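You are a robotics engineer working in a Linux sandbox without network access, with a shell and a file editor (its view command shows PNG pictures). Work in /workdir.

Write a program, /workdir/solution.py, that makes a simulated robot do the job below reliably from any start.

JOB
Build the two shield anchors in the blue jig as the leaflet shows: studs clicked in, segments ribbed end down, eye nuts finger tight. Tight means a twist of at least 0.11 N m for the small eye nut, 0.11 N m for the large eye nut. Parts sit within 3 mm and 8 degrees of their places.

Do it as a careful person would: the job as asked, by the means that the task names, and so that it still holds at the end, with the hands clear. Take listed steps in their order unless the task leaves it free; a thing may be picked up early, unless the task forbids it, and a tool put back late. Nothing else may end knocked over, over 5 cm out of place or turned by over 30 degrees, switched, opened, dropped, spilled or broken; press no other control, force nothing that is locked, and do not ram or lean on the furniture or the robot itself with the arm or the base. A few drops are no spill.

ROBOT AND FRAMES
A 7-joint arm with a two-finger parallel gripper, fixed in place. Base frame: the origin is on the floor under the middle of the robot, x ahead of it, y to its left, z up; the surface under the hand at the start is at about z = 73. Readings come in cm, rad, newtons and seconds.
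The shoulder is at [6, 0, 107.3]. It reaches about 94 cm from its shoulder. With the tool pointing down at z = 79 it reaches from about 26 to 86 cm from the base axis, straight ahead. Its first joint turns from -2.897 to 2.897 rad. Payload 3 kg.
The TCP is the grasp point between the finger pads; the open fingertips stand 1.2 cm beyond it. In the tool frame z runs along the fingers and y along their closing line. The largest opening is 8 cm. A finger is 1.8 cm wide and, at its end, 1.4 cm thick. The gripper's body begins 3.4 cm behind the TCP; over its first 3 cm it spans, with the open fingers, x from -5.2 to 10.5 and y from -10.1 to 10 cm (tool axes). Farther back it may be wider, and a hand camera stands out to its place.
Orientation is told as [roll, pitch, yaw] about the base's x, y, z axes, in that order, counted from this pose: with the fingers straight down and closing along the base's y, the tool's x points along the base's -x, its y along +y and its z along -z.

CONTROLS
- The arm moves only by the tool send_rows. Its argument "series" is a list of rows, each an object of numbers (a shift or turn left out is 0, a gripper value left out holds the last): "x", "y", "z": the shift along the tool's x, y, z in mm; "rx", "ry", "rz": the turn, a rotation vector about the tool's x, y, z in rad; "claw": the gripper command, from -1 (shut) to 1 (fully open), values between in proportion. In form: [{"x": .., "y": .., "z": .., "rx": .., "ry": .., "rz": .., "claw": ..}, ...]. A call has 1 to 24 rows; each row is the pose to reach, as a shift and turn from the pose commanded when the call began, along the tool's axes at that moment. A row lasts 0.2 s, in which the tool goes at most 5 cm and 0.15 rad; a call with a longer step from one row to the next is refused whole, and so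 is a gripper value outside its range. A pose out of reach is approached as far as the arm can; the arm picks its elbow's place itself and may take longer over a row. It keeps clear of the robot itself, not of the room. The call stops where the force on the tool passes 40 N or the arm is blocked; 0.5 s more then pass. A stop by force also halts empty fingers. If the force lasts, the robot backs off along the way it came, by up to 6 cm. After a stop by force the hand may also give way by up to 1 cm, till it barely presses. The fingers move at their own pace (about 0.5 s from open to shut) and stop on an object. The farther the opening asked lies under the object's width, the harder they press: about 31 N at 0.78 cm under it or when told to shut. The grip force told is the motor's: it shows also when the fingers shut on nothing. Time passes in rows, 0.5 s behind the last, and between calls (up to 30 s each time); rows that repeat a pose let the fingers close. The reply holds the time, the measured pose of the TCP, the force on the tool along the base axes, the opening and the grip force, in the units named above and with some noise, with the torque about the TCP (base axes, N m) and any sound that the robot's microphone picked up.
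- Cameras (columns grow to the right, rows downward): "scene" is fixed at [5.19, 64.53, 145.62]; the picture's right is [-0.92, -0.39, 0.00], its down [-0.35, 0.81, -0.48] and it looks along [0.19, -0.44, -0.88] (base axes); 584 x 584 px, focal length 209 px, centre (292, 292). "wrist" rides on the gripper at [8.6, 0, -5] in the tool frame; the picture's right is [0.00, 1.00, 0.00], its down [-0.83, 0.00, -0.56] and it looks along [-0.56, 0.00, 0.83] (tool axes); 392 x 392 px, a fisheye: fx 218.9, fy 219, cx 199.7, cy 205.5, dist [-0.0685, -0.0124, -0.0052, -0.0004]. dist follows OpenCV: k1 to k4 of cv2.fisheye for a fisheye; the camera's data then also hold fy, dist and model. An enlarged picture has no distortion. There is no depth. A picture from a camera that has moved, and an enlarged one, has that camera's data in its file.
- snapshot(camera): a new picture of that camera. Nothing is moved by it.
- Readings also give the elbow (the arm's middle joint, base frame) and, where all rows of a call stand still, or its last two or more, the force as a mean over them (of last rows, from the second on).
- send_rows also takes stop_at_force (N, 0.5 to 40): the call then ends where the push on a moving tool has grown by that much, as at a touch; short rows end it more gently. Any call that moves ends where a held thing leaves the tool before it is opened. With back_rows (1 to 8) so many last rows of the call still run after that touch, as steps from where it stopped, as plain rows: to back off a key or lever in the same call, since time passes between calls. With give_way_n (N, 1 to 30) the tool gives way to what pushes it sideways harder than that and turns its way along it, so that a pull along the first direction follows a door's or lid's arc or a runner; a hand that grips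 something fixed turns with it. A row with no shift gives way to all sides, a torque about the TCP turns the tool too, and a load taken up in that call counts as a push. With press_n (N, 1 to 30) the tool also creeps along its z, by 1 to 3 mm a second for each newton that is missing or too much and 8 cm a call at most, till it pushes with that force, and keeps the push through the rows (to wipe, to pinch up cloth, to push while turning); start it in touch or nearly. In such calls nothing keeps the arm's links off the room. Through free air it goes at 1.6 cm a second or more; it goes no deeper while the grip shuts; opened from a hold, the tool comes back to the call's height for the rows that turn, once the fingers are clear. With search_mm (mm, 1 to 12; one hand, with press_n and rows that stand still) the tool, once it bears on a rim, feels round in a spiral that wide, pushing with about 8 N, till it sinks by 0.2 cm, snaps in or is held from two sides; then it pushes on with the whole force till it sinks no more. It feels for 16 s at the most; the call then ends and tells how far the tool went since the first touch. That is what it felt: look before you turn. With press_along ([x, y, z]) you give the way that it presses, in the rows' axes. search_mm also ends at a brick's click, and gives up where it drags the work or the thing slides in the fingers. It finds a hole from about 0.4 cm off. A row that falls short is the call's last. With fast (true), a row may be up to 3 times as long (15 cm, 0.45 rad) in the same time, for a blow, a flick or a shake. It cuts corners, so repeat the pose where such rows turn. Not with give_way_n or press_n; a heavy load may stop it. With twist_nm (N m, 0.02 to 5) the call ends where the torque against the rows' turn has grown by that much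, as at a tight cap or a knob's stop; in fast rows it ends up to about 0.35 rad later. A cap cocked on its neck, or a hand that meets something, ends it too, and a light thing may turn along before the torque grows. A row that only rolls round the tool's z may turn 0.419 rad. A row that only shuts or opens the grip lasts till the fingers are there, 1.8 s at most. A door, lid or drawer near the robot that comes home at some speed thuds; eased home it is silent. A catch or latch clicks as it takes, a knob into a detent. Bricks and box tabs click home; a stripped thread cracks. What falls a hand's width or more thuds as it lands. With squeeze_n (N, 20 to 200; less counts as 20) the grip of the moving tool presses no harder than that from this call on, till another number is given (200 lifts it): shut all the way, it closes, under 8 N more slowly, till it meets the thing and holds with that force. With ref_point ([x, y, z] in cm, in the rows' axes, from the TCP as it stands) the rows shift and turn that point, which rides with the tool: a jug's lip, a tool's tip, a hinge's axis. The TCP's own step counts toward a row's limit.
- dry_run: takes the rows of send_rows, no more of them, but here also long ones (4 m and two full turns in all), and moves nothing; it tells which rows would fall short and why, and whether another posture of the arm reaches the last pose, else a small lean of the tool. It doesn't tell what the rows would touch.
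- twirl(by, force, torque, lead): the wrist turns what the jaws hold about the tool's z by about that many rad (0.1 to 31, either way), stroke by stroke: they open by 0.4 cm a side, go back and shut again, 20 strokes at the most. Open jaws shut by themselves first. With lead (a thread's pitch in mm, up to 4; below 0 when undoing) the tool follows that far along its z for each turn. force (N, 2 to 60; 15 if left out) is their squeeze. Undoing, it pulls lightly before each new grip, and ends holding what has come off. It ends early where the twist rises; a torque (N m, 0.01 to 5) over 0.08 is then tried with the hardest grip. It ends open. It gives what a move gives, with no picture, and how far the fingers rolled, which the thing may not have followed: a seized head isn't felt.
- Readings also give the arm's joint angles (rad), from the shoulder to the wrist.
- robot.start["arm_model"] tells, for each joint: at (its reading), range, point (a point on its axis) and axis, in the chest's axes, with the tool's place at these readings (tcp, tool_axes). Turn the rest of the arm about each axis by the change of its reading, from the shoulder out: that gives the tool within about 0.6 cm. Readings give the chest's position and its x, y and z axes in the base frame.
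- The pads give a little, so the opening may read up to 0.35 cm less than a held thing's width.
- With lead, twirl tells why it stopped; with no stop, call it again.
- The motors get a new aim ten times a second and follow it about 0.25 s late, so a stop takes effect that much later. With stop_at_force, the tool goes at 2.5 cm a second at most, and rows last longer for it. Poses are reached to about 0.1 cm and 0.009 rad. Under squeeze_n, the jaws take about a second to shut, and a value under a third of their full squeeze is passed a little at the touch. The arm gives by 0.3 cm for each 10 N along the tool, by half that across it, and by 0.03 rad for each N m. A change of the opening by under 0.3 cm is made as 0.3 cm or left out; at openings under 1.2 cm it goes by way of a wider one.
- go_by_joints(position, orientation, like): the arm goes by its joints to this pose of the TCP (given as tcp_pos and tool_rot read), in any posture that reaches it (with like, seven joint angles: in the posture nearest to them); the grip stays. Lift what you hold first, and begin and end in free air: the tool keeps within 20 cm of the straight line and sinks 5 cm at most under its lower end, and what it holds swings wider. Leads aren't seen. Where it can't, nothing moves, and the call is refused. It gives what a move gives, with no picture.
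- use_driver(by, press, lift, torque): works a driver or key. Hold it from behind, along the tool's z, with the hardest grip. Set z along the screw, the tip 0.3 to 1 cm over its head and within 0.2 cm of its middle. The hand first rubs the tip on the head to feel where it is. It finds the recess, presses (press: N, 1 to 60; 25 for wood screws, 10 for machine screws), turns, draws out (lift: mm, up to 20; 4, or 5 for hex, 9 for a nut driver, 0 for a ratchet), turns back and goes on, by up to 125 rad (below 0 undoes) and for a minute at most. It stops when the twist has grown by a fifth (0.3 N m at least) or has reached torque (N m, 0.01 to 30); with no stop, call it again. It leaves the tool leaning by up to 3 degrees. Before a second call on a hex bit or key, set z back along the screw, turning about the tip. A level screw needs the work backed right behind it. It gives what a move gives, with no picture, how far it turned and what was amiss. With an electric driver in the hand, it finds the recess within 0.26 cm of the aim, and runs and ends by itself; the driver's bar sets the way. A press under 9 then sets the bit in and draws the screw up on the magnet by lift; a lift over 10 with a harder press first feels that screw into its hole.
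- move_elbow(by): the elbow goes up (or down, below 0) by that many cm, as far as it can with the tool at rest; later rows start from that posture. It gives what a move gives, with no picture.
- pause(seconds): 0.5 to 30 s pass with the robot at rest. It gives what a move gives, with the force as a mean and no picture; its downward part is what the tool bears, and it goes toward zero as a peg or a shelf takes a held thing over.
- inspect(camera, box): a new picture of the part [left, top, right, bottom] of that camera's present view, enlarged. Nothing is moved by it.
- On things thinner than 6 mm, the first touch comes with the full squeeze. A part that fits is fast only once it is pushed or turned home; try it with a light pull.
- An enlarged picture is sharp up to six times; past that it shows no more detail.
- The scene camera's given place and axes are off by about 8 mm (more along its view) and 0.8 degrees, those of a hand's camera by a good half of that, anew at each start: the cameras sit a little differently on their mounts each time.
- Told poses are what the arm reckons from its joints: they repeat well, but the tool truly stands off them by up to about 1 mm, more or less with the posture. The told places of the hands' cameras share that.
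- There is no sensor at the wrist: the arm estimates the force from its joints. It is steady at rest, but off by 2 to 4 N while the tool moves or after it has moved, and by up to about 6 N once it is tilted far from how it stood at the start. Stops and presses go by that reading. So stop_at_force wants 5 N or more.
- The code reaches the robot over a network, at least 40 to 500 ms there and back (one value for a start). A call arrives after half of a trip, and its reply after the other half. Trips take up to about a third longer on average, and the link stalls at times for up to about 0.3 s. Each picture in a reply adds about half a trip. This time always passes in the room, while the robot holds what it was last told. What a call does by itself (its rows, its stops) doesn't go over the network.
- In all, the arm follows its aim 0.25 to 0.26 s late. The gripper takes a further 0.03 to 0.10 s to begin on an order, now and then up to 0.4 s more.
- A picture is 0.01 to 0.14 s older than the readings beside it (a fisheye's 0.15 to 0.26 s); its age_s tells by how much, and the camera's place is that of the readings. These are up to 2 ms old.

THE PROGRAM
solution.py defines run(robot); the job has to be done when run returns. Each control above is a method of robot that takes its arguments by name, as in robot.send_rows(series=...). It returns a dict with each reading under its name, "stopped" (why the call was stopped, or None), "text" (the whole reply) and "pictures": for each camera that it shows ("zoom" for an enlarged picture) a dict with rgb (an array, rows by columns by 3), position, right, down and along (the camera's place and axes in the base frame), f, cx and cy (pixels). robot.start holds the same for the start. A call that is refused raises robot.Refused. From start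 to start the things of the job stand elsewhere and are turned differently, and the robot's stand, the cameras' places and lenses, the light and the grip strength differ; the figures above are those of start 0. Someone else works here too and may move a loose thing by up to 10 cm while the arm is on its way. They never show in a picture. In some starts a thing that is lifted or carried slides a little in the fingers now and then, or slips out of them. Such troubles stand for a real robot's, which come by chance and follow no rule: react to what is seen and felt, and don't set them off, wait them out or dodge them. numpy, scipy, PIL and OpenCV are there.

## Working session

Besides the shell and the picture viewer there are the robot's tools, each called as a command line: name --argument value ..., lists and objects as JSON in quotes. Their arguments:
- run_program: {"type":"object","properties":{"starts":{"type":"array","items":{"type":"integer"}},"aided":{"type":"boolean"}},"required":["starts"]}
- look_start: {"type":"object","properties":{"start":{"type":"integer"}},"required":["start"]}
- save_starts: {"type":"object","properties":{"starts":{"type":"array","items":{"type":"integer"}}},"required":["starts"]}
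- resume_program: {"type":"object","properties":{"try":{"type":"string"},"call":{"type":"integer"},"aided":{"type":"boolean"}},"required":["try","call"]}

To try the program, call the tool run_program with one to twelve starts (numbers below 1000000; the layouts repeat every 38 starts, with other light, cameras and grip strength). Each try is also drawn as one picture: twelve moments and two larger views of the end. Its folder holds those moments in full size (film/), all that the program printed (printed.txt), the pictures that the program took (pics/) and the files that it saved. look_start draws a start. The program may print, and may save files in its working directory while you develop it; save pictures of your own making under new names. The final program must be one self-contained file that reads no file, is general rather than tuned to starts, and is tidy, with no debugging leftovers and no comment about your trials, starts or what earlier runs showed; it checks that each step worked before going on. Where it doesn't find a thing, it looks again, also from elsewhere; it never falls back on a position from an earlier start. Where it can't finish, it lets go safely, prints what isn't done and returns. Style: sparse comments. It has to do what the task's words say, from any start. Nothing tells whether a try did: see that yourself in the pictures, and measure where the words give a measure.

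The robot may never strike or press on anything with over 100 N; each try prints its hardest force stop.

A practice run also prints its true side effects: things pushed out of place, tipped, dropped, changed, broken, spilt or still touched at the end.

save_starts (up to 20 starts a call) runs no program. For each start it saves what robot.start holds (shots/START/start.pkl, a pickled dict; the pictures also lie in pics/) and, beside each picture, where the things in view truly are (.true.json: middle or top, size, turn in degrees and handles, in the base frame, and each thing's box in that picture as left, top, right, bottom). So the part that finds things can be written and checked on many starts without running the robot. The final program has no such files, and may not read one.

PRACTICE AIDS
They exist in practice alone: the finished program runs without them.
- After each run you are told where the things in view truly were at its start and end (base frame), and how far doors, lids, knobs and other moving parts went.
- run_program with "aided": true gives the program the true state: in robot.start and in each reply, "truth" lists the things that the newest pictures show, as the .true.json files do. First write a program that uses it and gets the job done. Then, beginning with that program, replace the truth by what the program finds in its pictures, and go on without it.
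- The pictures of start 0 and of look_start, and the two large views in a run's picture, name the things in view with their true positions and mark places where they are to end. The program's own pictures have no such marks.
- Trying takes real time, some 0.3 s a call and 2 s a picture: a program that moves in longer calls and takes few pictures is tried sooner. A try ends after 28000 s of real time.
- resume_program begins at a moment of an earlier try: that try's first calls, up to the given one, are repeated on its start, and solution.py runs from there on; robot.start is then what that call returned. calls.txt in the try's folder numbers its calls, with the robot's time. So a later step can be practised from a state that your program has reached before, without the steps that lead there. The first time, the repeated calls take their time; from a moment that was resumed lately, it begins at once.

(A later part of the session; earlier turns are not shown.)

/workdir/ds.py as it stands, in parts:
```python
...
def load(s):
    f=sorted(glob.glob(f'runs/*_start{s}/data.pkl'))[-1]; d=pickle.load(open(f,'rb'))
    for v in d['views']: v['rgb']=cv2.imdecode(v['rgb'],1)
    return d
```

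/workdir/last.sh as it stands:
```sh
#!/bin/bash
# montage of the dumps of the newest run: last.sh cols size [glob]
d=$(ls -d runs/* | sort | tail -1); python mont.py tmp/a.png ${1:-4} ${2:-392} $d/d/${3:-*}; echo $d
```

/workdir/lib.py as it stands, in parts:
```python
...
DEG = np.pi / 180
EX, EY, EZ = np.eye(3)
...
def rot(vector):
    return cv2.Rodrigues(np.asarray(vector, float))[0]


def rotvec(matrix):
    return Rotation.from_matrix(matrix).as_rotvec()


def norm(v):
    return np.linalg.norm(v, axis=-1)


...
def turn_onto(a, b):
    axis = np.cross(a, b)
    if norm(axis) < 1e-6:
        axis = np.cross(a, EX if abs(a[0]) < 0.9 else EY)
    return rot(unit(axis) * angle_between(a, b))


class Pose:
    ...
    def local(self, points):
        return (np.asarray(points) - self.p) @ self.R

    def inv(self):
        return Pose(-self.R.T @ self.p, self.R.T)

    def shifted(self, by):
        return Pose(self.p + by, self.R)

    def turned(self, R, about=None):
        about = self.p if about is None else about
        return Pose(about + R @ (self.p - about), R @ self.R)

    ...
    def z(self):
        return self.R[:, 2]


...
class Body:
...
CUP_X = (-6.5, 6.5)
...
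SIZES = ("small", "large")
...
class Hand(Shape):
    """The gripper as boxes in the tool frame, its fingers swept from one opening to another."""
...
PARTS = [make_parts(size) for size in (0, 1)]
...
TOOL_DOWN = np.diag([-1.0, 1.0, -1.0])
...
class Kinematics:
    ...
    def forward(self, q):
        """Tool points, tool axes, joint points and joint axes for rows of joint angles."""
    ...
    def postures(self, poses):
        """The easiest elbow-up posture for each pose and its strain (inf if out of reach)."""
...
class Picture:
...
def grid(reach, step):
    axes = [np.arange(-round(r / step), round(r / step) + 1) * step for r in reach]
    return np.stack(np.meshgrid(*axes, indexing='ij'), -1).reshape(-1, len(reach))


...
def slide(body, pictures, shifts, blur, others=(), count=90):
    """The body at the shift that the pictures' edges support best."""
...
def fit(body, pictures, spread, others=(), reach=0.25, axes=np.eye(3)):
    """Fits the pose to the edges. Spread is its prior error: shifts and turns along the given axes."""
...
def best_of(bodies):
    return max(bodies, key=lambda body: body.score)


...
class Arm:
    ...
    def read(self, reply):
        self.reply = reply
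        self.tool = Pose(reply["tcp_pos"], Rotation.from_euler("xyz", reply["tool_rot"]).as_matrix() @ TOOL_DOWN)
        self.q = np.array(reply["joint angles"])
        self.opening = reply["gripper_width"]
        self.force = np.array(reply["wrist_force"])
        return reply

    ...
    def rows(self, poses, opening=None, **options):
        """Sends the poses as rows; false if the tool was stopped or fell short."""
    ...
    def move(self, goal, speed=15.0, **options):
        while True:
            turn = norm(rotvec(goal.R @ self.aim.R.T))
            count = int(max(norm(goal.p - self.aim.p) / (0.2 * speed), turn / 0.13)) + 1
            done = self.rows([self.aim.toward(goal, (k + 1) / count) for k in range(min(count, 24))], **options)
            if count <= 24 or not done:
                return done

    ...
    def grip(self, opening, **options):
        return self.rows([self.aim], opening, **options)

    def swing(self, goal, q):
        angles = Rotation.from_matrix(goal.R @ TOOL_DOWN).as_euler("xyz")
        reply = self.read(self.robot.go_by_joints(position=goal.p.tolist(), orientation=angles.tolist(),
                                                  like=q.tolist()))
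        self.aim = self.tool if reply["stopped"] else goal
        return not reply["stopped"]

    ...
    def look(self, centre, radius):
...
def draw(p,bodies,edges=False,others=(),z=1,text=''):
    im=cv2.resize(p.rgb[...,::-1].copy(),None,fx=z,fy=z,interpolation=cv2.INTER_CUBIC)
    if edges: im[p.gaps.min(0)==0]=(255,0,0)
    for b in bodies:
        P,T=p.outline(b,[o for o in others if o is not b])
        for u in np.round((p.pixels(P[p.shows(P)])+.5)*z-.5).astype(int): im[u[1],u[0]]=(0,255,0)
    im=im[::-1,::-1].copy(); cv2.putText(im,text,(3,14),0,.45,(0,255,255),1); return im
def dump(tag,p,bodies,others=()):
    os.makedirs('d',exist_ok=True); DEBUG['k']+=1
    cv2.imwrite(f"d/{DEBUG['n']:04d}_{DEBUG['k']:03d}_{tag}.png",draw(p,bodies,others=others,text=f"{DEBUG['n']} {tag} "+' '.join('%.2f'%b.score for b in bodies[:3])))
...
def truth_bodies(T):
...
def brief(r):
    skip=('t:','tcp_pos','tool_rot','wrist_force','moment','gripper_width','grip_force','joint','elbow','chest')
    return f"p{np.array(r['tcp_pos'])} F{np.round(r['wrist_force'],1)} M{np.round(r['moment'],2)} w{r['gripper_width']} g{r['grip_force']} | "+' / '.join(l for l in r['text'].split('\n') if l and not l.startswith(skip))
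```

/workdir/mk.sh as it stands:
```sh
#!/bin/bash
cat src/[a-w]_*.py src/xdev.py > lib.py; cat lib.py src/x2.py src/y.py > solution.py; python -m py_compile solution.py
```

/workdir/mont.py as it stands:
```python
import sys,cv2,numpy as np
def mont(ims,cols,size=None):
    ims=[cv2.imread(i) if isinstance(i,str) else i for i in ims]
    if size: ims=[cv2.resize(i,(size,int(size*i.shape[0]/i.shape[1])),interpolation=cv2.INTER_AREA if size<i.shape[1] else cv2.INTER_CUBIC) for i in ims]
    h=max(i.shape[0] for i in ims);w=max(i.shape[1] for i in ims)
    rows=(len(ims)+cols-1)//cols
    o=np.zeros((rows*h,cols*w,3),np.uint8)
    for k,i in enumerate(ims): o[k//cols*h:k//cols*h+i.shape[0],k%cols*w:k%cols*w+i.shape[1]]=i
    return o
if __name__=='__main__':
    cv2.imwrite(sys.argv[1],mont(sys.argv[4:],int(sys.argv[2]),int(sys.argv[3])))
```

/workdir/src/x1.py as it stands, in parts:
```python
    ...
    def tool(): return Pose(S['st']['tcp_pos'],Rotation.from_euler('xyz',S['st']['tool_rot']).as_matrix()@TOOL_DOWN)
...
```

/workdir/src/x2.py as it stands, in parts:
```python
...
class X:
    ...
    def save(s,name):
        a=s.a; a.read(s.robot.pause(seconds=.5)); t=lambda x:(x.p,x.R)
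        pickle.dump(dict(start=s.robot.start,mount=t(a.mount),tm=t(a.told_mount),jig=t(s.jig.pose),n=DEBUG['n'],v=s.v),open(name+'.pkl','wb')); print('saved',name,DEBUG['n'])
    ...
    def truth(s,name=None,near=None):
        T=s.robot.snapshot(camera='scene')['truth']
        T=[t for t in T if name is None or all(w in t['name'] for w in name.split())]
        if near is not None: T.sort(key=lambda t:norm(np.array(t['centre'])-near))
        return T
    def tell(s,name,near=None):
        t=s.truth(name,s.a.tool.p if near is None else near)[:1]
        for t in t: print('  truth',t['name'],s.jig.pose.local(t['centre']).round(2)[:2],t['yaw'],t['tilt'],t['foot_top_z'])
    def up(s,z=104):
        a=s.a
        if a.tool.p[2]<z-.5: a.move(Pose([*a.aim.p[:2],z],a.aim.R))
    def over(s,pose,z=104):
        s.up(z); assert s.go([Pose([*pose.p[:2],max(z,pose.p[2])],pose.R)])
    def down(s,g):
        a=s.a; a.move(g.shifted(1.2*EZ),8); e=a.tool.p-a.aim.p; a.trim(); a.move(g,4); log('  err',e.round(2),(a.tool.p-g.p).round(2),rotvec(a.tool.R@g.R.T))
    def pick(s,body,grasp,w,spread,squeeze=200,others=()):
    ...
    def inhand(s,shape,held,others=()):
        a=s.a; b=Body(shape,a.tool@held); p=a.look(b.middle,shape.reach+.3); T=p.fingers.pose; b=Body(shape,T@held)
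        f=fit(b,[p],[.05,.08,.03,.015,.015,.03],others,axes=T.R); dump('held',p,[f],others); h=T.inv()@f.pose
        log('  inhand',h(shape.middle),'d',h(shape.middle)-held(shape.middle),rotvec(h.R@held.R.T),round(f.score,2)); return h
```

resume_program --try "014_start1" --call 360 --aided true

```text
start 1: the program ran to its end; ended at 598 s after 94 calls; force stops 0; side effects: sh eye large is still touched; picture: runs/016_start1/film.png
truly, at the start (base frame, cm): small shield segment middle [33.7, 67.1, 77.6], turned -42.0 degrees; small shield segment middle [37.4, 63.8, 77.6], turned -42.0 degrees; small shield segment middle [41.1, 60.4, 77.6], turned -42.0 degrees; small spring band middle [21.5, 42.5, 73.5], turned 40.0 degrees; small shield ferrule middle [36.8, 43.8, 74.5], turned 50.0 degrees; small shield washer middle [39.8, 50.7, 74.8], turned -42.0 degrees; large shield segment middle [62.4, 37.2, 77.3], turned -64.0 degrees; large shield segment middle [66.8, 12.7, 78.2], turned -23.0 degrees; large shield segment middle [72.2, 13.4, 78.2], turned -29.0 degrees; large spring band middle [46.3, 14.7, 73.5], turned -170.0 degrees; large shield ferrule middle [48.3, 22.7, 73.6], turned 40.0 degrees; large shield washer middle [73.1, 3.6, 74.8], turned -29.0 degrees; small cone stud middle [45.5, 56.4, 79.3], turned -42.0 degrees; small eye nut middle [42.9, 29.1, 74.2], turned 138.0 degrees; large cone stud middle [77.4, 10.4, 80.1], turned -29.0 degrees; large eye nut middle [66.5, -6.5, 75.0], turned 29.0 degrees
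truly, at the end (base frame, cm): small shield segment middle [44.1, 38.5, 79.7], turned 74.0 degrees; small shield segment middle [45.5, 37.2, 79.7], turned -166.0 degrees; small spring band middle [28.4, 40.9, 73.5], turned 73.0 degrees; small shield ferrule middle [36.8, 43.8, 74.5], turned 50.0 degrees; small shield washer middle [39.8, 50.7, 74.8], turned -42.0 degrees; large shield segment middle [53.3, 29.3, 80.3], turned 76.0 degrees; large shield segment middle [54.8, 27.8, 80.3], turned -165.0 degrees; large shield segment middle [55.3, 29.9, 80.3], turned -46.0 degrees; large spring band middle [54.4, 29.0, 80.2], turned -162.0 degrees; large shield ferrule middle [54.5, 29.1, 84.2], turned 45.0 degrees; large shield washer middle [54.5, 29.0, 85.0], turned -1.0 degrees; small eye nut middle [42.9, 29.1, 74.2], turned 138.0 degrees; large cone stud middle [54.4, 29.0, 80.6], turned -6.0 degrees; large eye nut middle [52.8, 38.0, 106.3], turned 3.0 degrees; shield anchor leaflet middle [65.6, 61.3, 86.3], turned -43.0 degrees; small shield parts board middle [34.6, 55.4, 74.3], turned -42.0 degrees
pick large ferrule [48.137 22.52  73.511] 0.59
0.0
pick large ferrule [44.344 19.304 73.559] 0.77
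3.67
[ 6.447  0.026 10.576]
  truth large shield ferrule [6.41 0.05] 45.0 0 [83.6, 84.8]
[ 6.451  0.033 10.576]
  truth large shield ferrule [6.48 0.12] 45.0 0 [83.6, 84.8]
  truth large shield ferrule [6.48 0.12] 45.0 0 [83.6, 84.8]
pick large washer [73.094  3.623 74.745] 0.79
4.45
[ 6.556  0.043 11.76 ]
  truth large shield washer [6.55 0.05] -1.0 0 [84.8, 85.1]
[ 6.542  0.046 11.75 ]
  truth large shield washer [6.55 0.05] -1.0 0 [84.8, 85.1]
  truth large shield washer [6.55 0.05] -1.0 0 [84.8, 85.1]
saved rings 425
1.0
pick large eye nut [66.367 -6.428 75.02 ] 0.69
4.35
[0.  0.1 0.1 0.1 0.2 0.2 0.3 0.7 inf 0.8 0.4 0.3 0.2 0.2 0.1 0.1 0.1 0.1 inf inf inf inf inf 0.2]
[ 0.892  1.107 -0.053  1.188 -0.874  2.146 -0.647]
saved nut 443
p[54.54 29.49 86.7 ] F[ 1.6 -1.1  1.4] M[ 0.38  0.41 -0.24] w4.35 g37.8 | stopped in row 6: the force on the tool changed by as much as was asked; the commanded pose now lies on the row's line, as far along as the tool got [ 6.573 -0.015 13.123]
  truth large eye nut [6.55 0.18] -5.0 3 [86.8, 94.6]
  truth large eye nut [2.87 1.74] 4.0 65 [85.6, 92.9]
  truth large eye nut [-0.59  5.21] 4.0 66 [85.7, 92.9]
saved set 454
```

```bash
cd /workdir && ./last.sh 6 260
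```

```text
runs/016_start1
```

View /workdir/tmp/a.png

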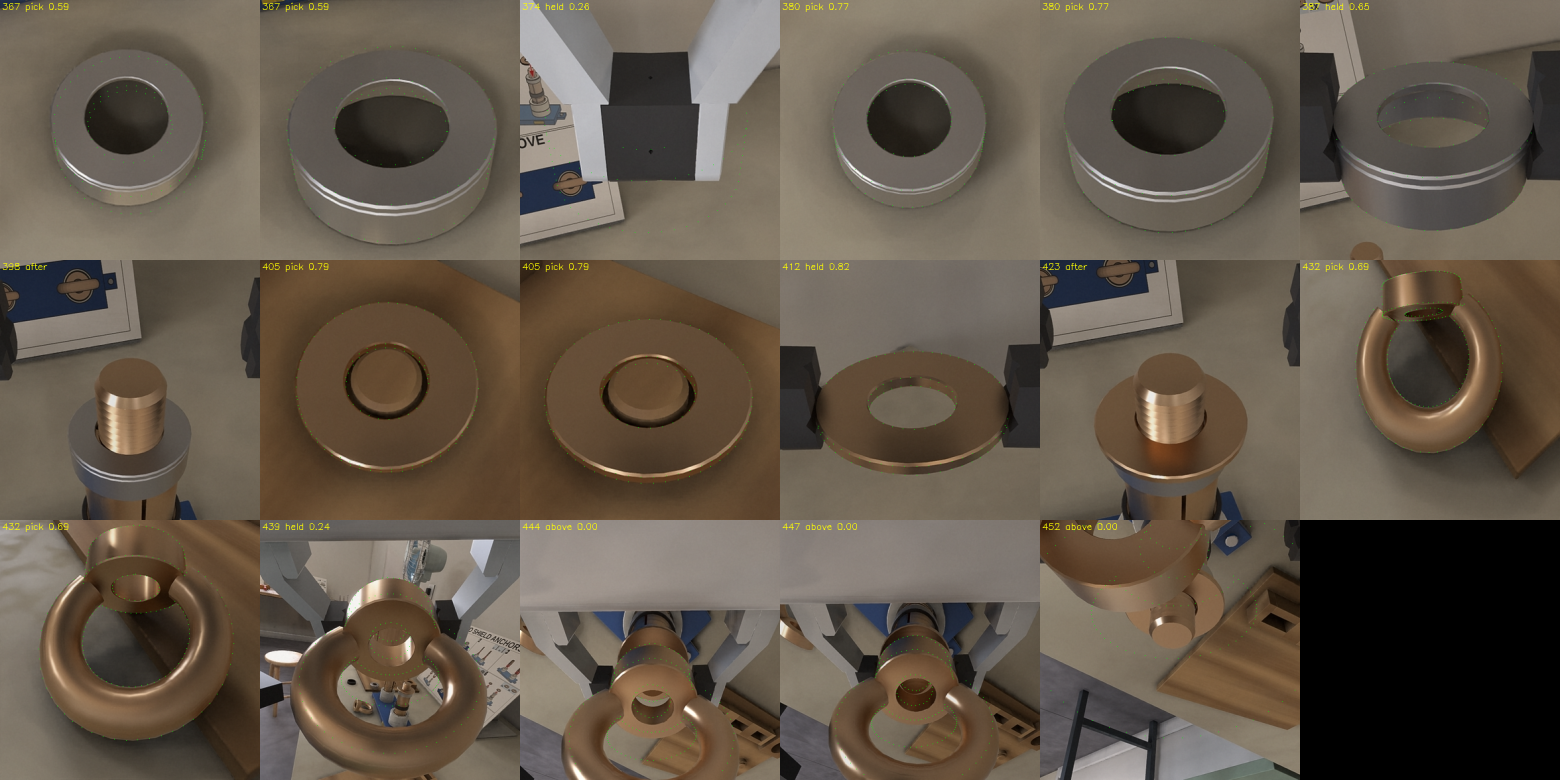

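```bash
cd /workdir && ls runs/016_start1/pics | grep png | tail -14 | tr '\n' ' '; cat runs/016_start1/pics/$(ls runs/016_start1/pics | grep zoom.json | tail -1)
cat >> src/d_vision.py <<'EOF'


def search(guesses, pictures, shifts, spread, others=(), axes=np.eye(3), keep=3):
    """Slides each guess over the shifts, and fits the most promising ones."""
    step = np.sort(norm(shifts - shifts[0]))[1]
    found = sorted((slide(guess, pictures, shifts, 0.6 * step, others) for guess in guesses), key=lambda b: -b.score)
    return best_of(fit(body, pictures, spread, others, 1.2 * step, axes) for body in found[:keep])
EOF
./mk.sh
cat > off.py <<'EOF'
from lib import *
import json,glob
from mont import mont
def pic(run,n,mount):
    f=glob.glob(f'runs/{run}/pics/{n:03d}_zoom.json')[0]; d=json.load(open(f)); d['rgb']=cv2.imread(f[:-4]+'png')[...,::-1].copy(); return Picture(d,mount)
def show(ims,cols=4,size=None): cv2.imwrite('tmp/a.png',mont(ims,cols,size))
EOF
```

```text
468_scene.png 470_scene.png 473_scene.png 474_zoom.png 477_scene.png 481_zoom.png 483_zoom.png 490_zoom.png 495_zoom.png 497_scene.png 498_zoom.png 500_scene.png 502_scene.png 503_zoom.png {"position": [54.68, 39.35, 95.42], "right": [-0.9997, -0.0113, 0.0205], "down": [-0.0234, 0.571, -0.8206], "along": [-0.0024, -0.8208, -0.5711], "f": 495.4, "cx": 181.9, "cy": 168.6, "age_s": 0.197}
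```

```bash
cd /workdir && cat > t2.py <<'EOF'
from off import *
d=pickle.load(open('runs/016_start1/nut.pkl','rb')); M=Pose(*d['mount']); TM=Pose(*d['tm']); held=Pose(*d['v']['held'])
P=[pic('016_start1',n,M) for n in (481,483,490,495)]
S=PARTS[1]['eye nut']; R=rot(29*DEG*EZ)@rot(113*DEG*EX); b=Body(S,Pose(np.array([66.5,-6.5,75])-R@S.middle,R))
t=time.time()
b=search([Body(S,b.pose.turned(rot(b.pose.z*r*DEG),b.middle)) for r in range(-20,21,10)],P[:2],grid((.6,.6,.4),.2),[.2,.2,.2,.1,.1,.1]); print(b.score,b.middle,b.pose.R,time.time()-t)
T=P[2].told@TM.inv(); P[2].fingers=Body(Hand(4.35),T); h=Body(S,T@held); t=time.time()
h=search([Body(S,h.pose.turned(rot(T.R[:,1]*r*DEG)@rot(h.pose.z*s*DEG),T.p)) for r in range(-20,21,10) for s in(-12,0,12)],P[2:3],grid((1,0,1),.15)@T.R.T,[.3,.1,.3,.05,.1,.1],axes=T.R); print(h.score,time.time()-t)
x=T.inv()@h.pose; print(x.p,held.p,rotvec(x.R@held.R.T))
show([draw(P[1],[b],z=2),draw(P[2],[h],z=2)],2)
EOF
python t2.py
```

```text
0.6961275562239772 [66.368 -6.433 75.026] [[ 0.856  0.026  0.517]
 [ 0.473 -0.446 -0.76 ]
 [ 0.21   0.895 -0.394]] 0.1612567901611328
0.7267251801940054 0.10844039916992188
[ 0.289 -0.007  0.206] [-0.59   0.062  0.565] [-0.084 -0.045 -0.002]
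```

View /workdir/tmp/a.png

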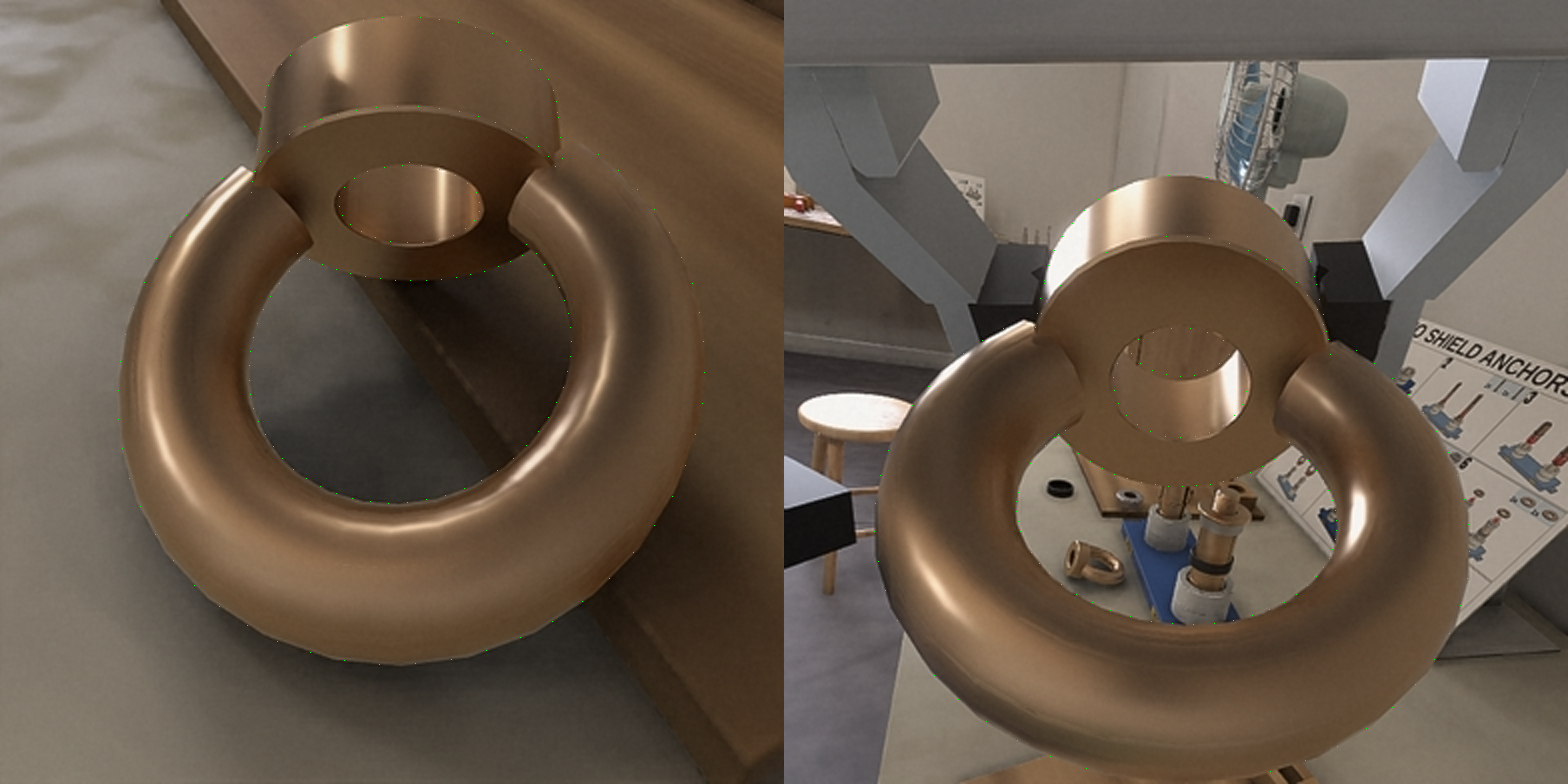

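```bash
cd /workdir && python - <<'EOF'
s=open('src/x2.py').read()
s=s.replace("f=fit(b,[p],[.05,.08,.03,.015,.015,.03],others,axes=T.R);","f=fit(b,[p],[.05,.08,.03,.015,.015,.03],others,axes=T.R)\n        if f.score<.5: f=best_of([f,search([Body(shape,b.pose.turned(rot(T.R[:,1]*r*DEG),T.p)) for r in range(-20,21,10)],[p],grid((1,0,1),.15)@T.R.T,[.3,.1,.3,.05,.1,.1],axes=T.R)])\n       ")
open('src/x2.py','w').write(s)
EOF
cat > src/y.py <<'EOF'
def run(robot):
    x=X(robot,'../016_start1/rings.pkl'); a=x.a; J=x.jig.pose; size=1
    seat=J([CUP_X[size],0,1.4+PARTS[size]['stud'].height])
    b=truth_bodies(x.truth(SIZES[size]+' nut'))[0]; S=b.shape
    b=Body(S,b.pose.turned(rot(b.pose.z*12*DEG),b.middle))
    G=Pose([0,0,.25*S.unit],np.array([EZ,-EX,-EY]).T)
    def grasp(b):
        g=b.pose@G; return g.shifted(-g.z*.4)
    held=x.pick(b,grasp,6.,[.2,.2,.1,.1,.1,.1]); print(a.opening,held.p)
    c=[Pose(seat+.3*EZ,rot(y*EZ))@held.inv() for y in np.arange(24)*15*DEG]
    q,s=a.kin.postures(c); g=c[15]; print(q[15])
    x.over(g,102); held=x.inhand(S,held); g=Pose(seat+.3*EZ,rot(225*DEG*EZ))@held.inv(); x.down(g); x.v['held']=(held.p,held.R); x.save('nut')
    def pic(): dump('above',a.look(seat+EZ,5),[Body(S,a.tool@held)])
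    pic(); a.move(g.shifted(-4*EZ),1.5,stop_at_force=8); print(brief(a.reply),J.local((a.tool@held).p)); x.tell('large nut'); pic(); x.save('touch')
    a.grip(7); x.tell('large nut'); a.move(a.aim.shifted(-5*a.aim.z),5); x.tell('large nut');pic(); x.up(); x.save('set')
    b=truth_bodies(x.truth(SIZES[size]+' nut'))[0]
    if b.pose.z[2]>.98:
        c=[Pose(seat+5.8*EZ,rot(k*np.pi*EZ)@turn_onto(b.pose.z,EZ)@b.pose.R@TOOL_DOWN) for k in(0,1)]; q,s=a.kin.postures(c); g=c[np.argmin(s)]
        x.over(g); a.grip(4); x.down(g); pic(); x.save('over')
        for k in range(3):
            a.read(x.robot.twirl(by=25,force=15,torque=.2,lead=2.5)); print(brief(a.reply)); x.tell('large nut'); pic()
EOF
./mk.sh
```

```text
(no output)
```

resume_program --try "016_start1" --call 425 --aided true

```text
start 1: the program crashed; ended at 579 s after 15 calls; force stops 0; side effects: sh eye large is still touched; picture: runs/017_start1/film.png
truly, at the start (base frame, cm): small shield segment middle [33.7, 67.1, 77.6], turned -42.0 degrees; small shield segment middle [37.4, 63.8, 77.6], turned -42.0 degrees; small shield segment middle [41.1, 60.4, 77.6], turned -42.0 degrees; small spring band middle [21.5, 42.5, 73.5], turned 40.0 degrees; small shield ferrule middle [36.8, 43.8, 74.5], turned 50.0 degrees; small shield washer middle [39.8, 50.7, 74.8], turned -42.0 degrees; large shield segment middle [62.4, 37.2, 77.3], turned -64.0 degrees; large shield segment middle [66.8, 12.7, 78.2], turned -23.0 degrees; large shield segment middle [72.2, 13.4, 78.2], turned -29.0 degrees; large spring band middle [46.3, 14.7, 73.5], turned -170.0 degrees; large shield ferrule middle [48.3, 22.7, 73.6], turned 40.0 degrees; large shield washer middle [73.1, 3.6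, 74.8], turned -29.0 degrees; small cone stud middle [45.5, 56.4, 79.3], turned -42.0 degrees; small eye nut middle [42.9, 29.1, 74.2], turned 138.0 degrees; large cone stud middle [77.4, 10.4, 80.1], turned -29.0 degrees; large eye nut middle [66.5, -6.5, 75.0], turned 29.0 degrees
truly, at the end (base frame, cm): small shield segment middle [44.1, 38.5, 79.7], turned 77.0 degrees; small shield segment middle [45.5, 37.2, 79.7], turned -166.0 degrees; small shield segment middle [46.1, 39.0, 79.7], turned -44.0 degrees; small spring band middle [28.4, 40.9, 73.5], turned 73.0 degrees; small shield ferrule middle [36.8, 43.8, 74.5], turned 50.0 degrees; small shield washer middle [39.8, 50.7, 74.8], turned -42.0 degrees; large shield segment middle [53.3, 29.3, 80.3], turned 76.0 degrees; large shield segment middle [54.8, 27.8, 80.3], turned -165.0 degrees; large shield segment middle [55.3, 29.9, 80.3], turned -46.0 degrees; large spring band middle [54.4, 29.0, 80.2], turned -162.0 degrees; large shield ferrule middle [54.5, 29.1, 84.2], turned 45.0 degrees; large shield washer middle [54.5, 29.0, 85.0], turned -1.0 degrees; small eye nut middle [42.9, 29.1, 74.2], turned 138.0 degrees; large cone stud middle [54.4, 29.0, 80.6], turned -6.0 degrees; large eye nut middle [66.5, -6.3, 101.4], turned 31.0 degrees; large shield parts board middle [67.0, 7.0, 74.3], turned -29.0 degrees
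pick large eye nut [66.35  -6.422 75.004] 0.71
4.35 [ 0.327 -0.003  0.17 ]
[0.118 1.149 0.068 1.35  1.164 2.172 0.639]
Traceback (most recent call last):
  File "solution.py", line 894, in run
    x.over(g,102); held=x.inhand(S,held); g=Pose(seat+.3*EZ,rot(225*DEG*EZ))@held.inv(); x.down(g); x.v['held']=(held.p,held.R); x.save('nut')
    ~~~~~~^^^^^^^
  File "solution.py", line 863, in over
    s.up(z); assert s.go([Pose([*pose.p[:2],max(z,pose.p[2])],pose.R)])
                    ~~~~^^^^^^^^^^^^^^^^^^^^^^^^^^^^^^^^^^^^^^^^^^^^^^^
  File "solution.py", line 837, in go
    return np.isfinite(c[k]) and s.a.swing(poses[k],q[k])
                                 ~~~~~~~~~^^^^^^^^^^^^^^^
  File "solution.py", line 739, in swing
    reply = self.read(self.robot.go_by_joints(position=goal.p.tolist(), orientation=angles.tolist(),
                      ~~~~~~~~~~~~~~~~~~~~~~~^^^^^^^^^^^^^^^^^^^^^^^^^^^^^^^^^^^^^^^^^^^^^^^^^^^^^^^
  File "solution.py", line 773, in f
    r=getattr(s.r,name)(**a)
Refused: it found no way there; nothing moved
```

```bash
cd /workdir && ./last.sh 6 260
```

```text
runs/017_start1
```

View /workdir/tmp/a.png

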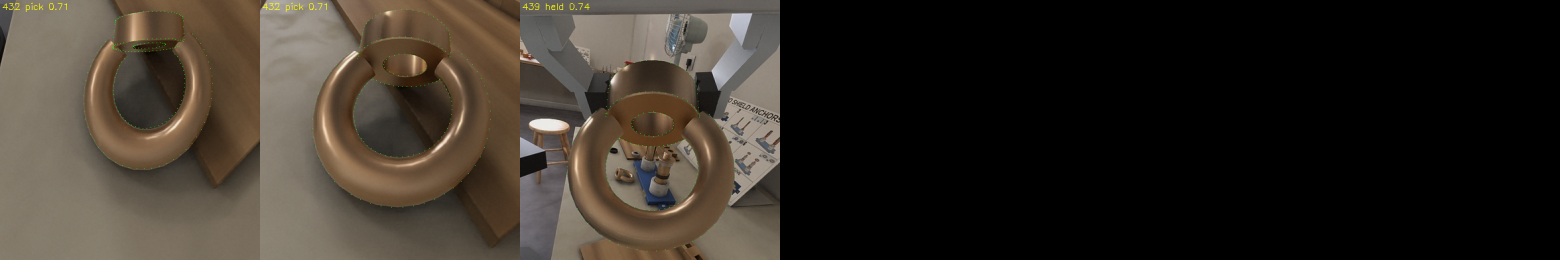

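```bash
cd /workdir && python - <<'EOF'
s=open('src/x2.py').read()
s=s.replace("        return np.isfinite(c[k]) and s.a.swing(poses[k],q[k])","""        try: return np.isfinite(c[k]) and s.a.swing(poses[k],q[k])
        except s.robot.Refused:
            Q=np.linspace(s.a.q,q[k],5); p,R,_,_=s.a.kin.forward(Q); print('refused',Q[0],Q[-1],p.round())
            for i in (1,2,3): s.a.swing(Pose([*p[i,:2],max(p[i,2],102)],R[i]),Q[i])
            return s.a.swing(poses[k],q[k])""")
open('src/x2.py','w').write(s)
EOF
./mk.sh
```

```text
(no output)
```

resume_program --try "016_start1" --call 425 --aided true

```text
start 1: the program ran to its end; ended at 777 s after 51 calls; force stops 0; side effects: sh eye large is still touched; picture: runs/018_start1/film.png
truly, at the start (base frame, cm): small shield segment middle [33.7, 67.1, 77.6], turned -42.0 degrees; small shield segment middle [37.4, 63.8, 77.6], turned -42.0 degrees; small shield segment middle [41.1, 60.4, 77.6], turned -42.0 degrees; small spring band middle [21.5, 42.5, 73.5], turned 40.0 degrees; small shield ferrule middle [36.8, 43.8, 74.5], turned 50.0 degrees; small shield washer middle [39.8, 50.7, 74.8], turned -42.0 degrees; large shield segment middle [62.4, 37.2, 77.3], turned -64.0 degrees; large shield segment middle [66.8, 12.7, 78.2], turned -23.0 degrees; large shield segment middle [72.2, 13.4, 78.2], turned -29.0 degrees; large spring band middle [46.3, 14.7, 73.5], turned -170.0 degrees; large shield ferrule middle [48.3, 22.7, 73.6], turned 40.0 degrees; large shield washer middle [73.1, 3.6, 74.8], turned -29.0 degrees; small cone stud middle [45.5, 56.4, 79.3], turned -42.0 degrees; small eye nut middle [42.9, 29.1, 74.2], turned 138.0 degrees; large cone stud middle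 [77.4, 10.4, 80.1], turned -29.0 degrees; large eye nut middle [66.5, -6.5, 75.0], turned 29.0 degrees
truly, at the end (base frame, cm): small shield segment middle [44.1, 38.5, 79.7], turned 77.0 degrees; small shield segment middle [45.5, 37.2, 79.7], turned -166.0 degrees; small spring band middle [28.4, 40.9, 73.5], turned 73.0 degrees; small shield ferrule middle [36.8, 43.8, 74.5], turned 50.0 degrees; small shield washer middle [39.8, 50.7, 74.8], turned -42.0 degrees; large shield segment middle [53.3, 29.3, 80.3], turned 76.0 degrees; large shield segment middle [54.8, 27.8, 80.3], turned -165.0 degrees; large shield segment middle [55.3, 29.9, 80.3], turned -46.0 degrees; large spring band middle [54.4, 29.0, 80.2], turned -162.0 degrees; large shield ferrule middle [54.4, 29.1, 84.2], turned 45.0 degrees; large shield washer middle [54.5, 29.0, 85.0], turned -1.0 degrees; small cone stud middle [45.2, 38.2, 79.8], turned -54.0 degrees; small eye nut middle [42.9, 29.1, 74.2], turned 138.0 degrees; large cone stud middle [54.4, 29.0, 80.6], turned -6.0 degrees; large eye nut middle [54.4, 29.0, 89.9], turned -58.0 degrees; large shield parts board middle [67.0, 7.0, 74.3], turned -29.0 degrees
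pick large eye nut [66.37  -6.399 75.009] 0.72
4.35 [ 0.252 -0.002  0.281]
[0.142 0.971 0.047 1.495 1.043 1.944 0.595]
refused [-0.234  0.211  0.045  1.885  0.461  1.208 -2.51 ] [0.142 0.665 0.031 1.626 1.122 2.04  0.756] [[ 65.  -4. 104.]
 [ 63.   6. 101.]
 [ 61.  15. 100.]
 [ 58.  22. 101.]
 [ 55.  29. 102.]]
saved nut 448
p[54.67 28.83 85.96] F[-1.1  0.5 -0.5] M[ 0.28 -0.01 -0.33] w4.35 g37.3 | stopped in row 5: the force on the tool changed by as much as was asked; the commanded pose now lies on the row's line, as far along as the tool got [ 6.516  0.036 13.251]
  truth large eye nut [6.55 0.04] -135.0 0 [86.2, 93.7]
saved touch 453
  truth large eye nut [ 6.48 -0.03] -135.0 0 [86.0, 93.5]
  truth large eye nut [ 6.48 -0.03] -135.0 0 [86.0, 93.5]
saved set 460
saved over 467
p[54.43 29.03 91.78] F[ 0.5  0.5 -0.3] M[-0.19  0.02 -0.06] w2.58 g0.1 | mean force: [0.42, 0.43, -0.22] / fingers rolled: 20.944 / strokes: 8
  truth large eye nut [ 6.48 -0.03] 105.0 0 [85.9, 93.3]
p[54.42 28.98 91.33] F[0.7 0.5 0.6] M[ 0.02  0.06 -0.08] w4.59 g0.0 | mean force: [0.82, 0.59, 0.3] / fingers rolled: 15.533 / strokes: 6
  truth large eye nut [ 6.48 -0.03] 115.0 0 [85.9, 93.3]
p[54.41 29.04 91.01] F[ 2.4  0.4 -0.3] M[-0.1   0.08  0.02] w4.56 g0.5 | mean force: [2.65, 2.04, 0.33] / fingers rolled: 3.142 / strokes: 2 / stopped: the grip shut on nothing
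  truth large eye nut [ 6.48 -0.03] -105.0 0 [86.0, 93.4]
```

```bash
cd /workdir && ./last.sh 6 260
```

```text
runs/018_start1
```

View /workdir/tmp/a.png

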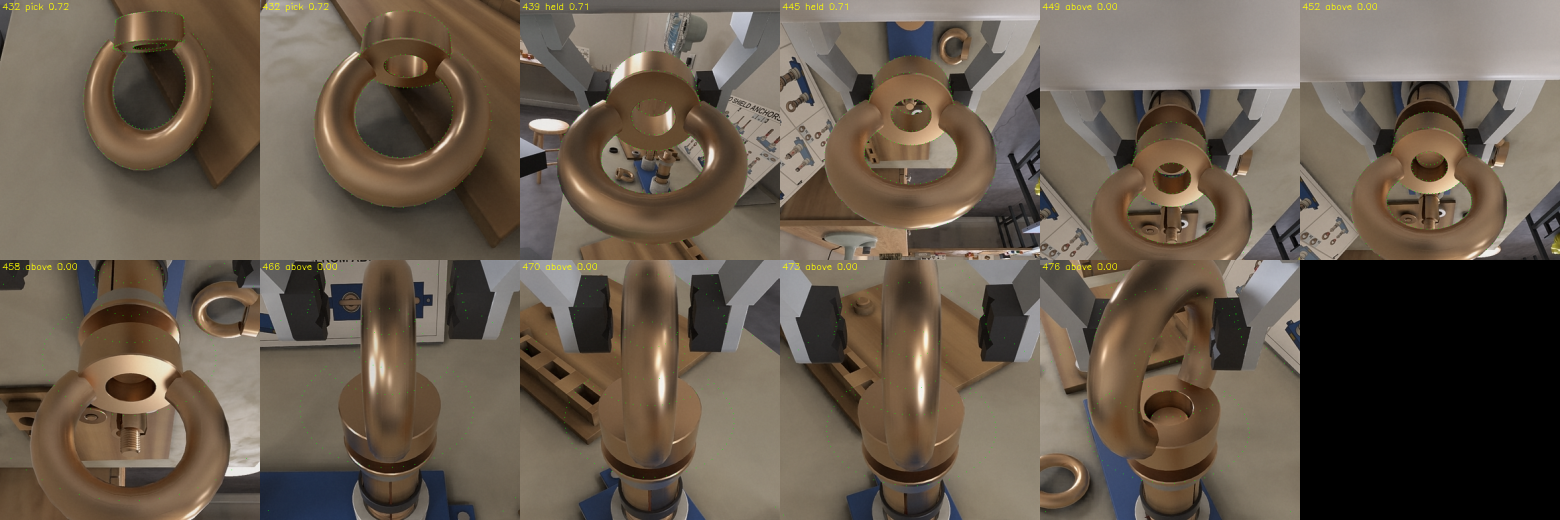

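```bash
cd /workdir
cat > src/y.py <<'EOF'
def run(robot):
    x=X(robot,'../018_start1/over.pkl'); a=x.a; J=x.jig.pose; size=1
    def roll(by,dz=0,step=.4,**o):
        n=int(abs(by)/step)+1; return a.rows([a.aim@Pose([0,0,dz*(k+1)/n],rot(by*(k+1)/n*EZ)) for k in range(n)],**o)
    def tr(): t=x.truth('large nut')[0]; return t['yaw'],t['foot_top_z'][0],[u['yaw'] for u in x.truth('large stud')]
    a.move(a.aim.shifted(.3*EZ)); a.grip(8); print(a.q[6])
    for k in range(12):
        roll(-np.pi); a.grip(0,squeeze_n=20); y=a.q[6]
        ok=roll(np.pi,0,.3,twist_nm=.3); print(k,round(a.q[6]-y,2),brief(a.reply)[:100],tr())
        if not ok: break
        a.grip(8); a.move(a.aim.shifted(-.11*EZ))
    x.save('tight')
    for k in range(24):
        if k==12: a.grip(0,squeeze_n=200)
        roll(.04); r=a.reply; print(round(a.q[6]-y,2),r['moment'][2],a.opening,tr(),r.get('heard'))
    a.grip(8); print(a.reply['moment'],tr())
EOF
./mk.sh
```

```text
(no output)
```

resume_program --try "018_start1" --call 467 --aided true

```text
start 1: the program ran to its end; ended at 792 s after 126 calls; force stops 0; side effects: none; picture: runs/019_start1/film.png
truly, at the start (base frame, cm): small shield segment middle [33.7, 67.1, 77.6], turned -42.0 degrees; small shield segment middle [37.4, 63.8, 77.6], turned -42.0 degrees; small shield segment middle [41.1, 60.4, 77.6], turned -42.0 degrees; small spring band middle [21.5, 42.5, 73.5], turned 40.0 degrees; small shield ferrule middle [36.8, 43.8, 74.5], turned 50.0 degrees; small shield washer middle [39.8, 50.7, 74.8], turned -42.0 degrees; large shield segment middle [62.4, 37.2, 77.3], turned -64.0 degrees; large shield segment middle [66.8, 12.7, 78.2], turned -23.0 degrees; large shield segment middle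 [72.2, 13.4, 78.2], turned -29.0 degrees; large spring band middle [46.3, 14.7, 73.5], turned -170.0 degrees; large shield ferrule middle [48.3, 22.7, 73.6], turned 40.0 degrees; large shield washer middle [73.1, 3.6, 74.8], turned -29.0 degrees; small cone stud middle [45.5, 56.4, 79.3], turned -42.0 degrees; small eye nut middle [42.9, 29.1, 74.2], turned 138.0 degrees; large cone stud middle [77.4, 10.4, 80.1], turned -29.0 degrees; large eye nut middle [66.5, -6.5, 75.0], turned 29.0 degrees
truly, at the end (base frame, cm): small shield segment middle [44.1, 38.5, 79.7], turned 77.0 degrees; small shield segment middle [45.5, 37.2, 79.7], turned -166.0 degrees; small shield segment middle [46.1, 39.0, 79.7], turned -44.0 degrees; small spring band middle [28.4, 40.9, 73.5], turned 73.0 degrees; small shield ferrule middle [36.8, 43.8, 74.5], turned 50.0 degrees; small shield washer middle [39.8, 50.7, 74.8], turned -42.0 degrees; large shield segment middle [53.2, 29.4, 80.3], turned 73.0 degrees; large shield segment middle [54.7, 27.8, 80.3], turned -168.0 degrees; large spring band middle [54.4, 29.0, 80.2], turned -165.0 degrees; large shield ferrule middle [54.4, 29.1, 84.2], turned 37.0 degrees; large shield washer middle [54.5, 29.0, 84.9], turned -12.0 degrees; small cone stud middle [45.2, 38.2, 79.8], turned -54.0 degrees; small eye nut middle [42.9, 29.1, 74.2], turned 138.0 degrees; large cone stud middle [54.4, 29.0, 80.6], turned -6.0 degrees; large eye nut middle [54.4, 29.0, 88.8], turned 55.0 degrees; large shield parts board middle [67.0, 7.0, 74.3], turned -29.0 degrees
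1.876
0 3.05 p[54.42 29.04 92.03] F[ 1.4  1.7 -0.9] M[ 0.03  0.03 -0.08] w1.6 g19.1 |  (-76.0, 85.7, [-6.0])
1 3.04 p[54.45 28.99 91.94] F[-0.5  1.   1.2] M[-0.04 -0.25  0.06] w1.6 g18.9 |  (104.0, 85.6, [-6.0])
2 3.04 p[54.43 29.01 91.8 ] F[ 0.9  3.6 -0.6] M[-0.11 -0.03 -0.06] w1.6 g19.5 |  (-76.0, 85.5, [-6.0])
3 3.03 p[54.44 28.99 91.7 ] F[ 2.4  3.1 -2.1] M[-0.21  0.01 -0.07] w1.6 g17.6 |  (104.0, 85.4, [-6.0])
4 3.04 p[54.43 29.   91.58] F[0.4 0.3 0.6] M[-0.14 -0.08 -0.05] w1.6 g19.2 |  (-76.0, 85.2, [-6.0])
5 3.03 p[54.43 29.   91.46] F[1.5 2.5 0.3] M[ 0.05  0.02 -0.02] w1.6 g19.3 |  (104.0, 85.1, [-6.0])
6 0.58 p[54.43 28.99 91.44] F[-0.4 -0.1  0.5] M[ 0.01 -0.05 -0.18] w1.6 g13.1 | stopped in row 4: the torqu (68.0, 85.1, [-6.0])
saved tight 517
0.61 0.28 1.6 (68.0, 85.1, [-6.0]) None
0.64 0.5 1.63 (68.0, 85.1, [-6.0]) None
0.68 0.39 1.7 (68.0, 85.1, [-6.0]) None
0.72 0.34 1.77 (67.0, 85.1, [-6.0]) None
0.75 0.43 1.8 (67.0, 85.1, [-6.0]) None
0.79 0.36 1.87 (67.0, 85.1, [-6.0]) None
0.83 0.44 1.94 (66.0, 85.1, [-6.0]) None
0.87 0.47 2.04 (66.0, 85.1, [-6.0]) None
0.91 0.58 2.11 (66.0, 85.1, [-6.0]) None
0.95 0.65 2.18 (65.0, 85.1, [-6.0]) None
0.98 0.63 2.24 (65.0, 85.1, [-6.0]) None
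1.02 0.68 2.35 (64.0, 85.1, [-6.0]) None
1.04 1.36 2.31 (64.0, 85.1, [-6.0]) None
1.08 1.33 2.38 (63.0, 85.1, [-6.0]) None
1.11 1.43 2.45 (62.0, 85.1, [-6.0]) None
1.15 1.55 2.55 (61.0, 85.1, [-6.0]) None
1.18 1.71 2.58 (61.0, 85.1, [-6.0]) None
1.22 1.91 2.69 (60.0, 85.1, [-6.0]) None
1.26 2.09 2.75 (59.0, 85.1, [-6.0]) None
1.29 2.09 2.86 (58.0, 85.1, [-6.0]) None
1.33 2.05 2.96 (58.0, 85.1, [-6.0]) None
1.37 2.13 3.09 (57.0, 85.1, [-6.0]) None
1.4 2.35 3.16 (56.0, 85.1, [-6.0]) None
1.43 2.31 3.26 (56.0, 85.1, [-6.0]) None
[-0.03, 0.37, -0.15] (55.0, 85.1, [-6.0])
```

```bash
cd /workdir && grep -vE '^(elbow|chest|t:|mean|moment|grip_force|wrist)' runs/019_start1/texts.txt | sed -n 7,32p | cut -c1-220; grep -E '^stopped' runs/019_start1/texts.txt
```

```text
# 469 send_rows {'rows': 1, 'last': {'x': 0.0, 'y': 0.0, 'z': 0.0, 'rx': 0.0, 'ry': 0.0, 'rz': 0.0, 'claw': 1.0}} 
tcp_pos: [54.43, 28.97, 92.11]
tool_rot: [-0.003, -0.014, -1.331]
gripper_width: 7.96
joint angles: [0.585, 0.255, -0.045, 2.152, -0.002, 0.744, 1.876]
joints allow a turn about the tool's z of: [0.175, -6.109]
# 470 send_rows {'rows': 8, 'last': {'x': 0.0, 'y': 0.0, 'z': 0.0, 'rx': -0.0, 'ry': -0.0, 'rz': -3.142}} 
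tcp_pos: [54.35, 28.93, 92.22]
tool_rot: [0.003, 0.011, 1.822]
gripper_width: 7.96
joint angles: [0.201, 0.265, 0.346, 2.154, -0.145, 0.749, -1.18]
joints allow a turn about the tool's z of: [3.316, -2.967]
# 471 send_rows {'squeeze_n': 20, 'rows': 1, 'last': {'x': 0.0, 'y': 0.0, 'z': 0.0, 'rx': 0.0, 'ry': 0.0, 'rz': 0.0, 'claw': -1.0}} 
tcp_pos: [54.45, 28.94, 92.16]
tool_rot: [0.003, 0.011, 1.81]
gripper_width: 1.6
joint angles: [0.202, 0.269, 0.342, 2.152, -0.145, 0.749, -1.169]
joints allow a turn about the tool's z of: [3.316, -2.967]
# 472 send_rows {'twist_nm': 0.3, 'rows': 11, 'last': {'x': 0.0, 'y': 0.0, 'z': 0.0, 'rx': -0.0, 'ry': -0.0, 'rz': 3.142}} 
tcp_pos: [54.42, 29.04, 92.03]
tool_rot: [-0.007, -0.016, -1.332]
gripper_width: 1.6
joint angles: [0.572, 0.257, -0.03, 2.15, -0.009, 0.745, 1.881]
joints allow a turn about the tool's z of: [0.175, -6.109]
# 475 send_rows {'rows': 1, 'last': {'x': 0.0, 'y': 0.0, 'z': 0.0, 'rx': 0.0, 'ry': 0.0, 'rz': 0.0, 'claw': 1.0}} 
tcp_pos: [54.44, 28.96, 92.19]
stopped in row 4: the torque grew by the amount asked; the commanded pose is now the measured one
```

```bash
cd /workdir && cat > src/y.py <<'EOF'
def run(robot):
    x=X(robot,'../018_start1/over.pkl'); a=x.a; J=x.jig.pose; size=1
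    def roll(by,dz=0,step=.4,**o):
        n=int(abs(by)/step)+1; return a.rows([a.aim@Pose([0,0,dz*(k+1)/n],rot(by*(k+1)/n*EZ)) for k in range(n)],**o)
    def tr(): t=x.truth('large nut')[0]; return t['yaw'],t['tilt'],t['foot_top_z'][0]
    def watch(n=5): print([(x.robot.pause(seconds=1),tr())[1] for k in range(n)])
    watch(2); a.move(a.aim.shifted(4*EZ)); watch(); a.move(a.aim.shifted(-3.8*EZ),stop_at_force=6)
    a.grip(0,squeeze_n=20); a.move(a.aim.shifted(1*EZ),stop_at_force=8); print(brief(a.reply),tr())
    a.grip(4); watch(); a.move(a.aim.shifted(4*EZ)); watch()
EOF
./mk.sh; for n in $(ls runs/018_start1/pics/*scene.true.json | tail -12); do python - $n <<'EOF'
import json,sys
print(sys.argv[1][-20:],[(t['yaw'],t['tilt'],t['foot_top_z'][0]) for t in json.load(open(sys.argv[1]))['things'] if t['name']=='large eye nut'])
EOF
done; sed -n 445,470p runs/018_start1/calls.txt | tr '\n' ';'
```

```text
445 590.2 s send_rows;446 591.3 s send_rows;447 592.4 s pause;448 592.6 s inspect;449 594.3 s send_rows;450 594.5 s snapshot;451 594.7 s inspect;452 595.9 s pause;453 597.0 s send_rows;454 597.1 s snapshot;455 599.1 s send_rows;456 599.2 s snapshot;457 599.4 s inspect;458 601.6 s send_rows;459 602.7 s pause;460 602.9 s snapshot;461 605.3 s go_by_joints;462 606.3 s send_rows;463 608.4 s send_rows;464 609.4 s send_rows;465 609.6 s inspect;466 610.8 s pause;467 680.1 s twirl;468 680.3 s snapshot;469 680.5 s inspect;470 743.6 s twirl;ls: cannot access 'runs/018_start1/pics/*scene.true.json': No such file or directory
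```

resume_program --try "018_start1" --call 467 --aided true

```text
start 1: the program ran to its end; ended at 710 s after 41 calls; force stops 0; side effects: none; picture: runs/020_start1/film.png
truly, at the start (base frame, cm): small shield segment middle [33.7, 67.1, 77.6], turned -42.0 degrees; small shield segment middle [37.4, 63.8, 77.6], turned -42.0 degrees; small shield segment middle [41.1, 60.4, 77.6], turned -42.0 degrees; small spring band middle [21.5, 42.5, 73.5], turned 40.0 degrees; small shield ferrule middle [36.8, 43.8, 74.5], turned 50.0 degrees; small shield washer middle [39.8, 50.7, 74.8], turned -42.0 degrees; large shield segment middle [62.4, 37.2, 77.3], turned -64.0 degrees; large shield segment middle [66.8, 12.7, 78.2], turned -23.0 degrees; large shield segment middle [72.2, 13.4, 78.2], turned -29.0 degrees; large spring band middle [46.3, 14.7, 73.5], turned -170.0 degrees; large shield ferrule middle [48.3, 22.7, 73.6], turned 40.0 degrees; large shield washer middle [73.1, 3.6, 74.8], turned -29.0 degrees; small cone stud middle [45.5, 56.4, 79.3], turned -42.0 degrees; small eye nut middle [42.9, 29.1, 74.2], turned 138.0 degrees; large cone stud middle [77.4, 10.4, 80.1], turned -29.0 degrees; large eye nut middle [66.5, -6.5, 75.0], turned 29.0 degrees
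truly, at the end (base frame, cm): small shield segment middle [44.1, 38.5, 79.7], turned 77.0 degrees; small shield segment middle [45.5, 37.2, 79.7], turned -166.0 degrees; small shield segment middle [46.1, 39.0, 79.7], turned -44.0 degrees; small spring band middle [28.4, 40.9, 73.5], turned 73.0 degrees; small shield ferrule middle [36.8, 43.8, 74.5], turned 50.0 degrees; small shield washer middle [39.8, 50.7, 74.8], turned -42.0 degrees; large shield segment middle [53.3, 29.3, 80.3], turned 76.0 degrees; large shield segment middle [54.8, 27.8, 80.3], turned -165.0 degrees; large shield segment middle [55.3, 29.9, 80.3], turned -46.0 degrees; large spring band middle [54.4, 29.0, 80.2], turned -162.0 degrees; large shield washer middle [54.5, 29.0, 85.0], turned -1.0 degrees; small cone stud middle [45.2, 38.2, 79.8], turned -54.0 degrees; small eye nut middle [42.9, 29.1, 74.2], turned 138.0 degrees; large eye nut middle [54.4, 29.0, 89.6], turned 104.0 degrees; large shield parts board middle [67.0, 7.0, 74.3], turned -29.0 degrees; shield anchor leaflet middle [65.6, 61.3, 86.3], turned -43.0 degrees
[(104.0, 0, 85.9), (104.0, 0, 85.9)]
[(104.0, 0, 85.9), (104.0, 0, 85.9), (104.0, 0, 85.9), (104.0, 0, 85.9), (104.0, 0, 85.9)]
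p[54.45 28.95 92.03] F[ 1.5 -0.3  0.7] M[-0.08 -0.05  0.04] w1.6 g18.3 | stopped in row 1: the force on the tool changed by as much as was asked; the commanded pose now lies on the row's line, as far along as the tool got (104.0, 0, 85.9)
[(104.0, 0, 85.9), (104.0, 0, 85.9), (104.0, 0, 85.9), (104.0, 0, 85.9), (104.0, 0, 85.9)]
[(104.0, 0, 85.9), (104.0, 0, 85.9), (104.0, 0, 85.9), (104.0, 0, 85.9), (104.0, 0, 85.9)]
```

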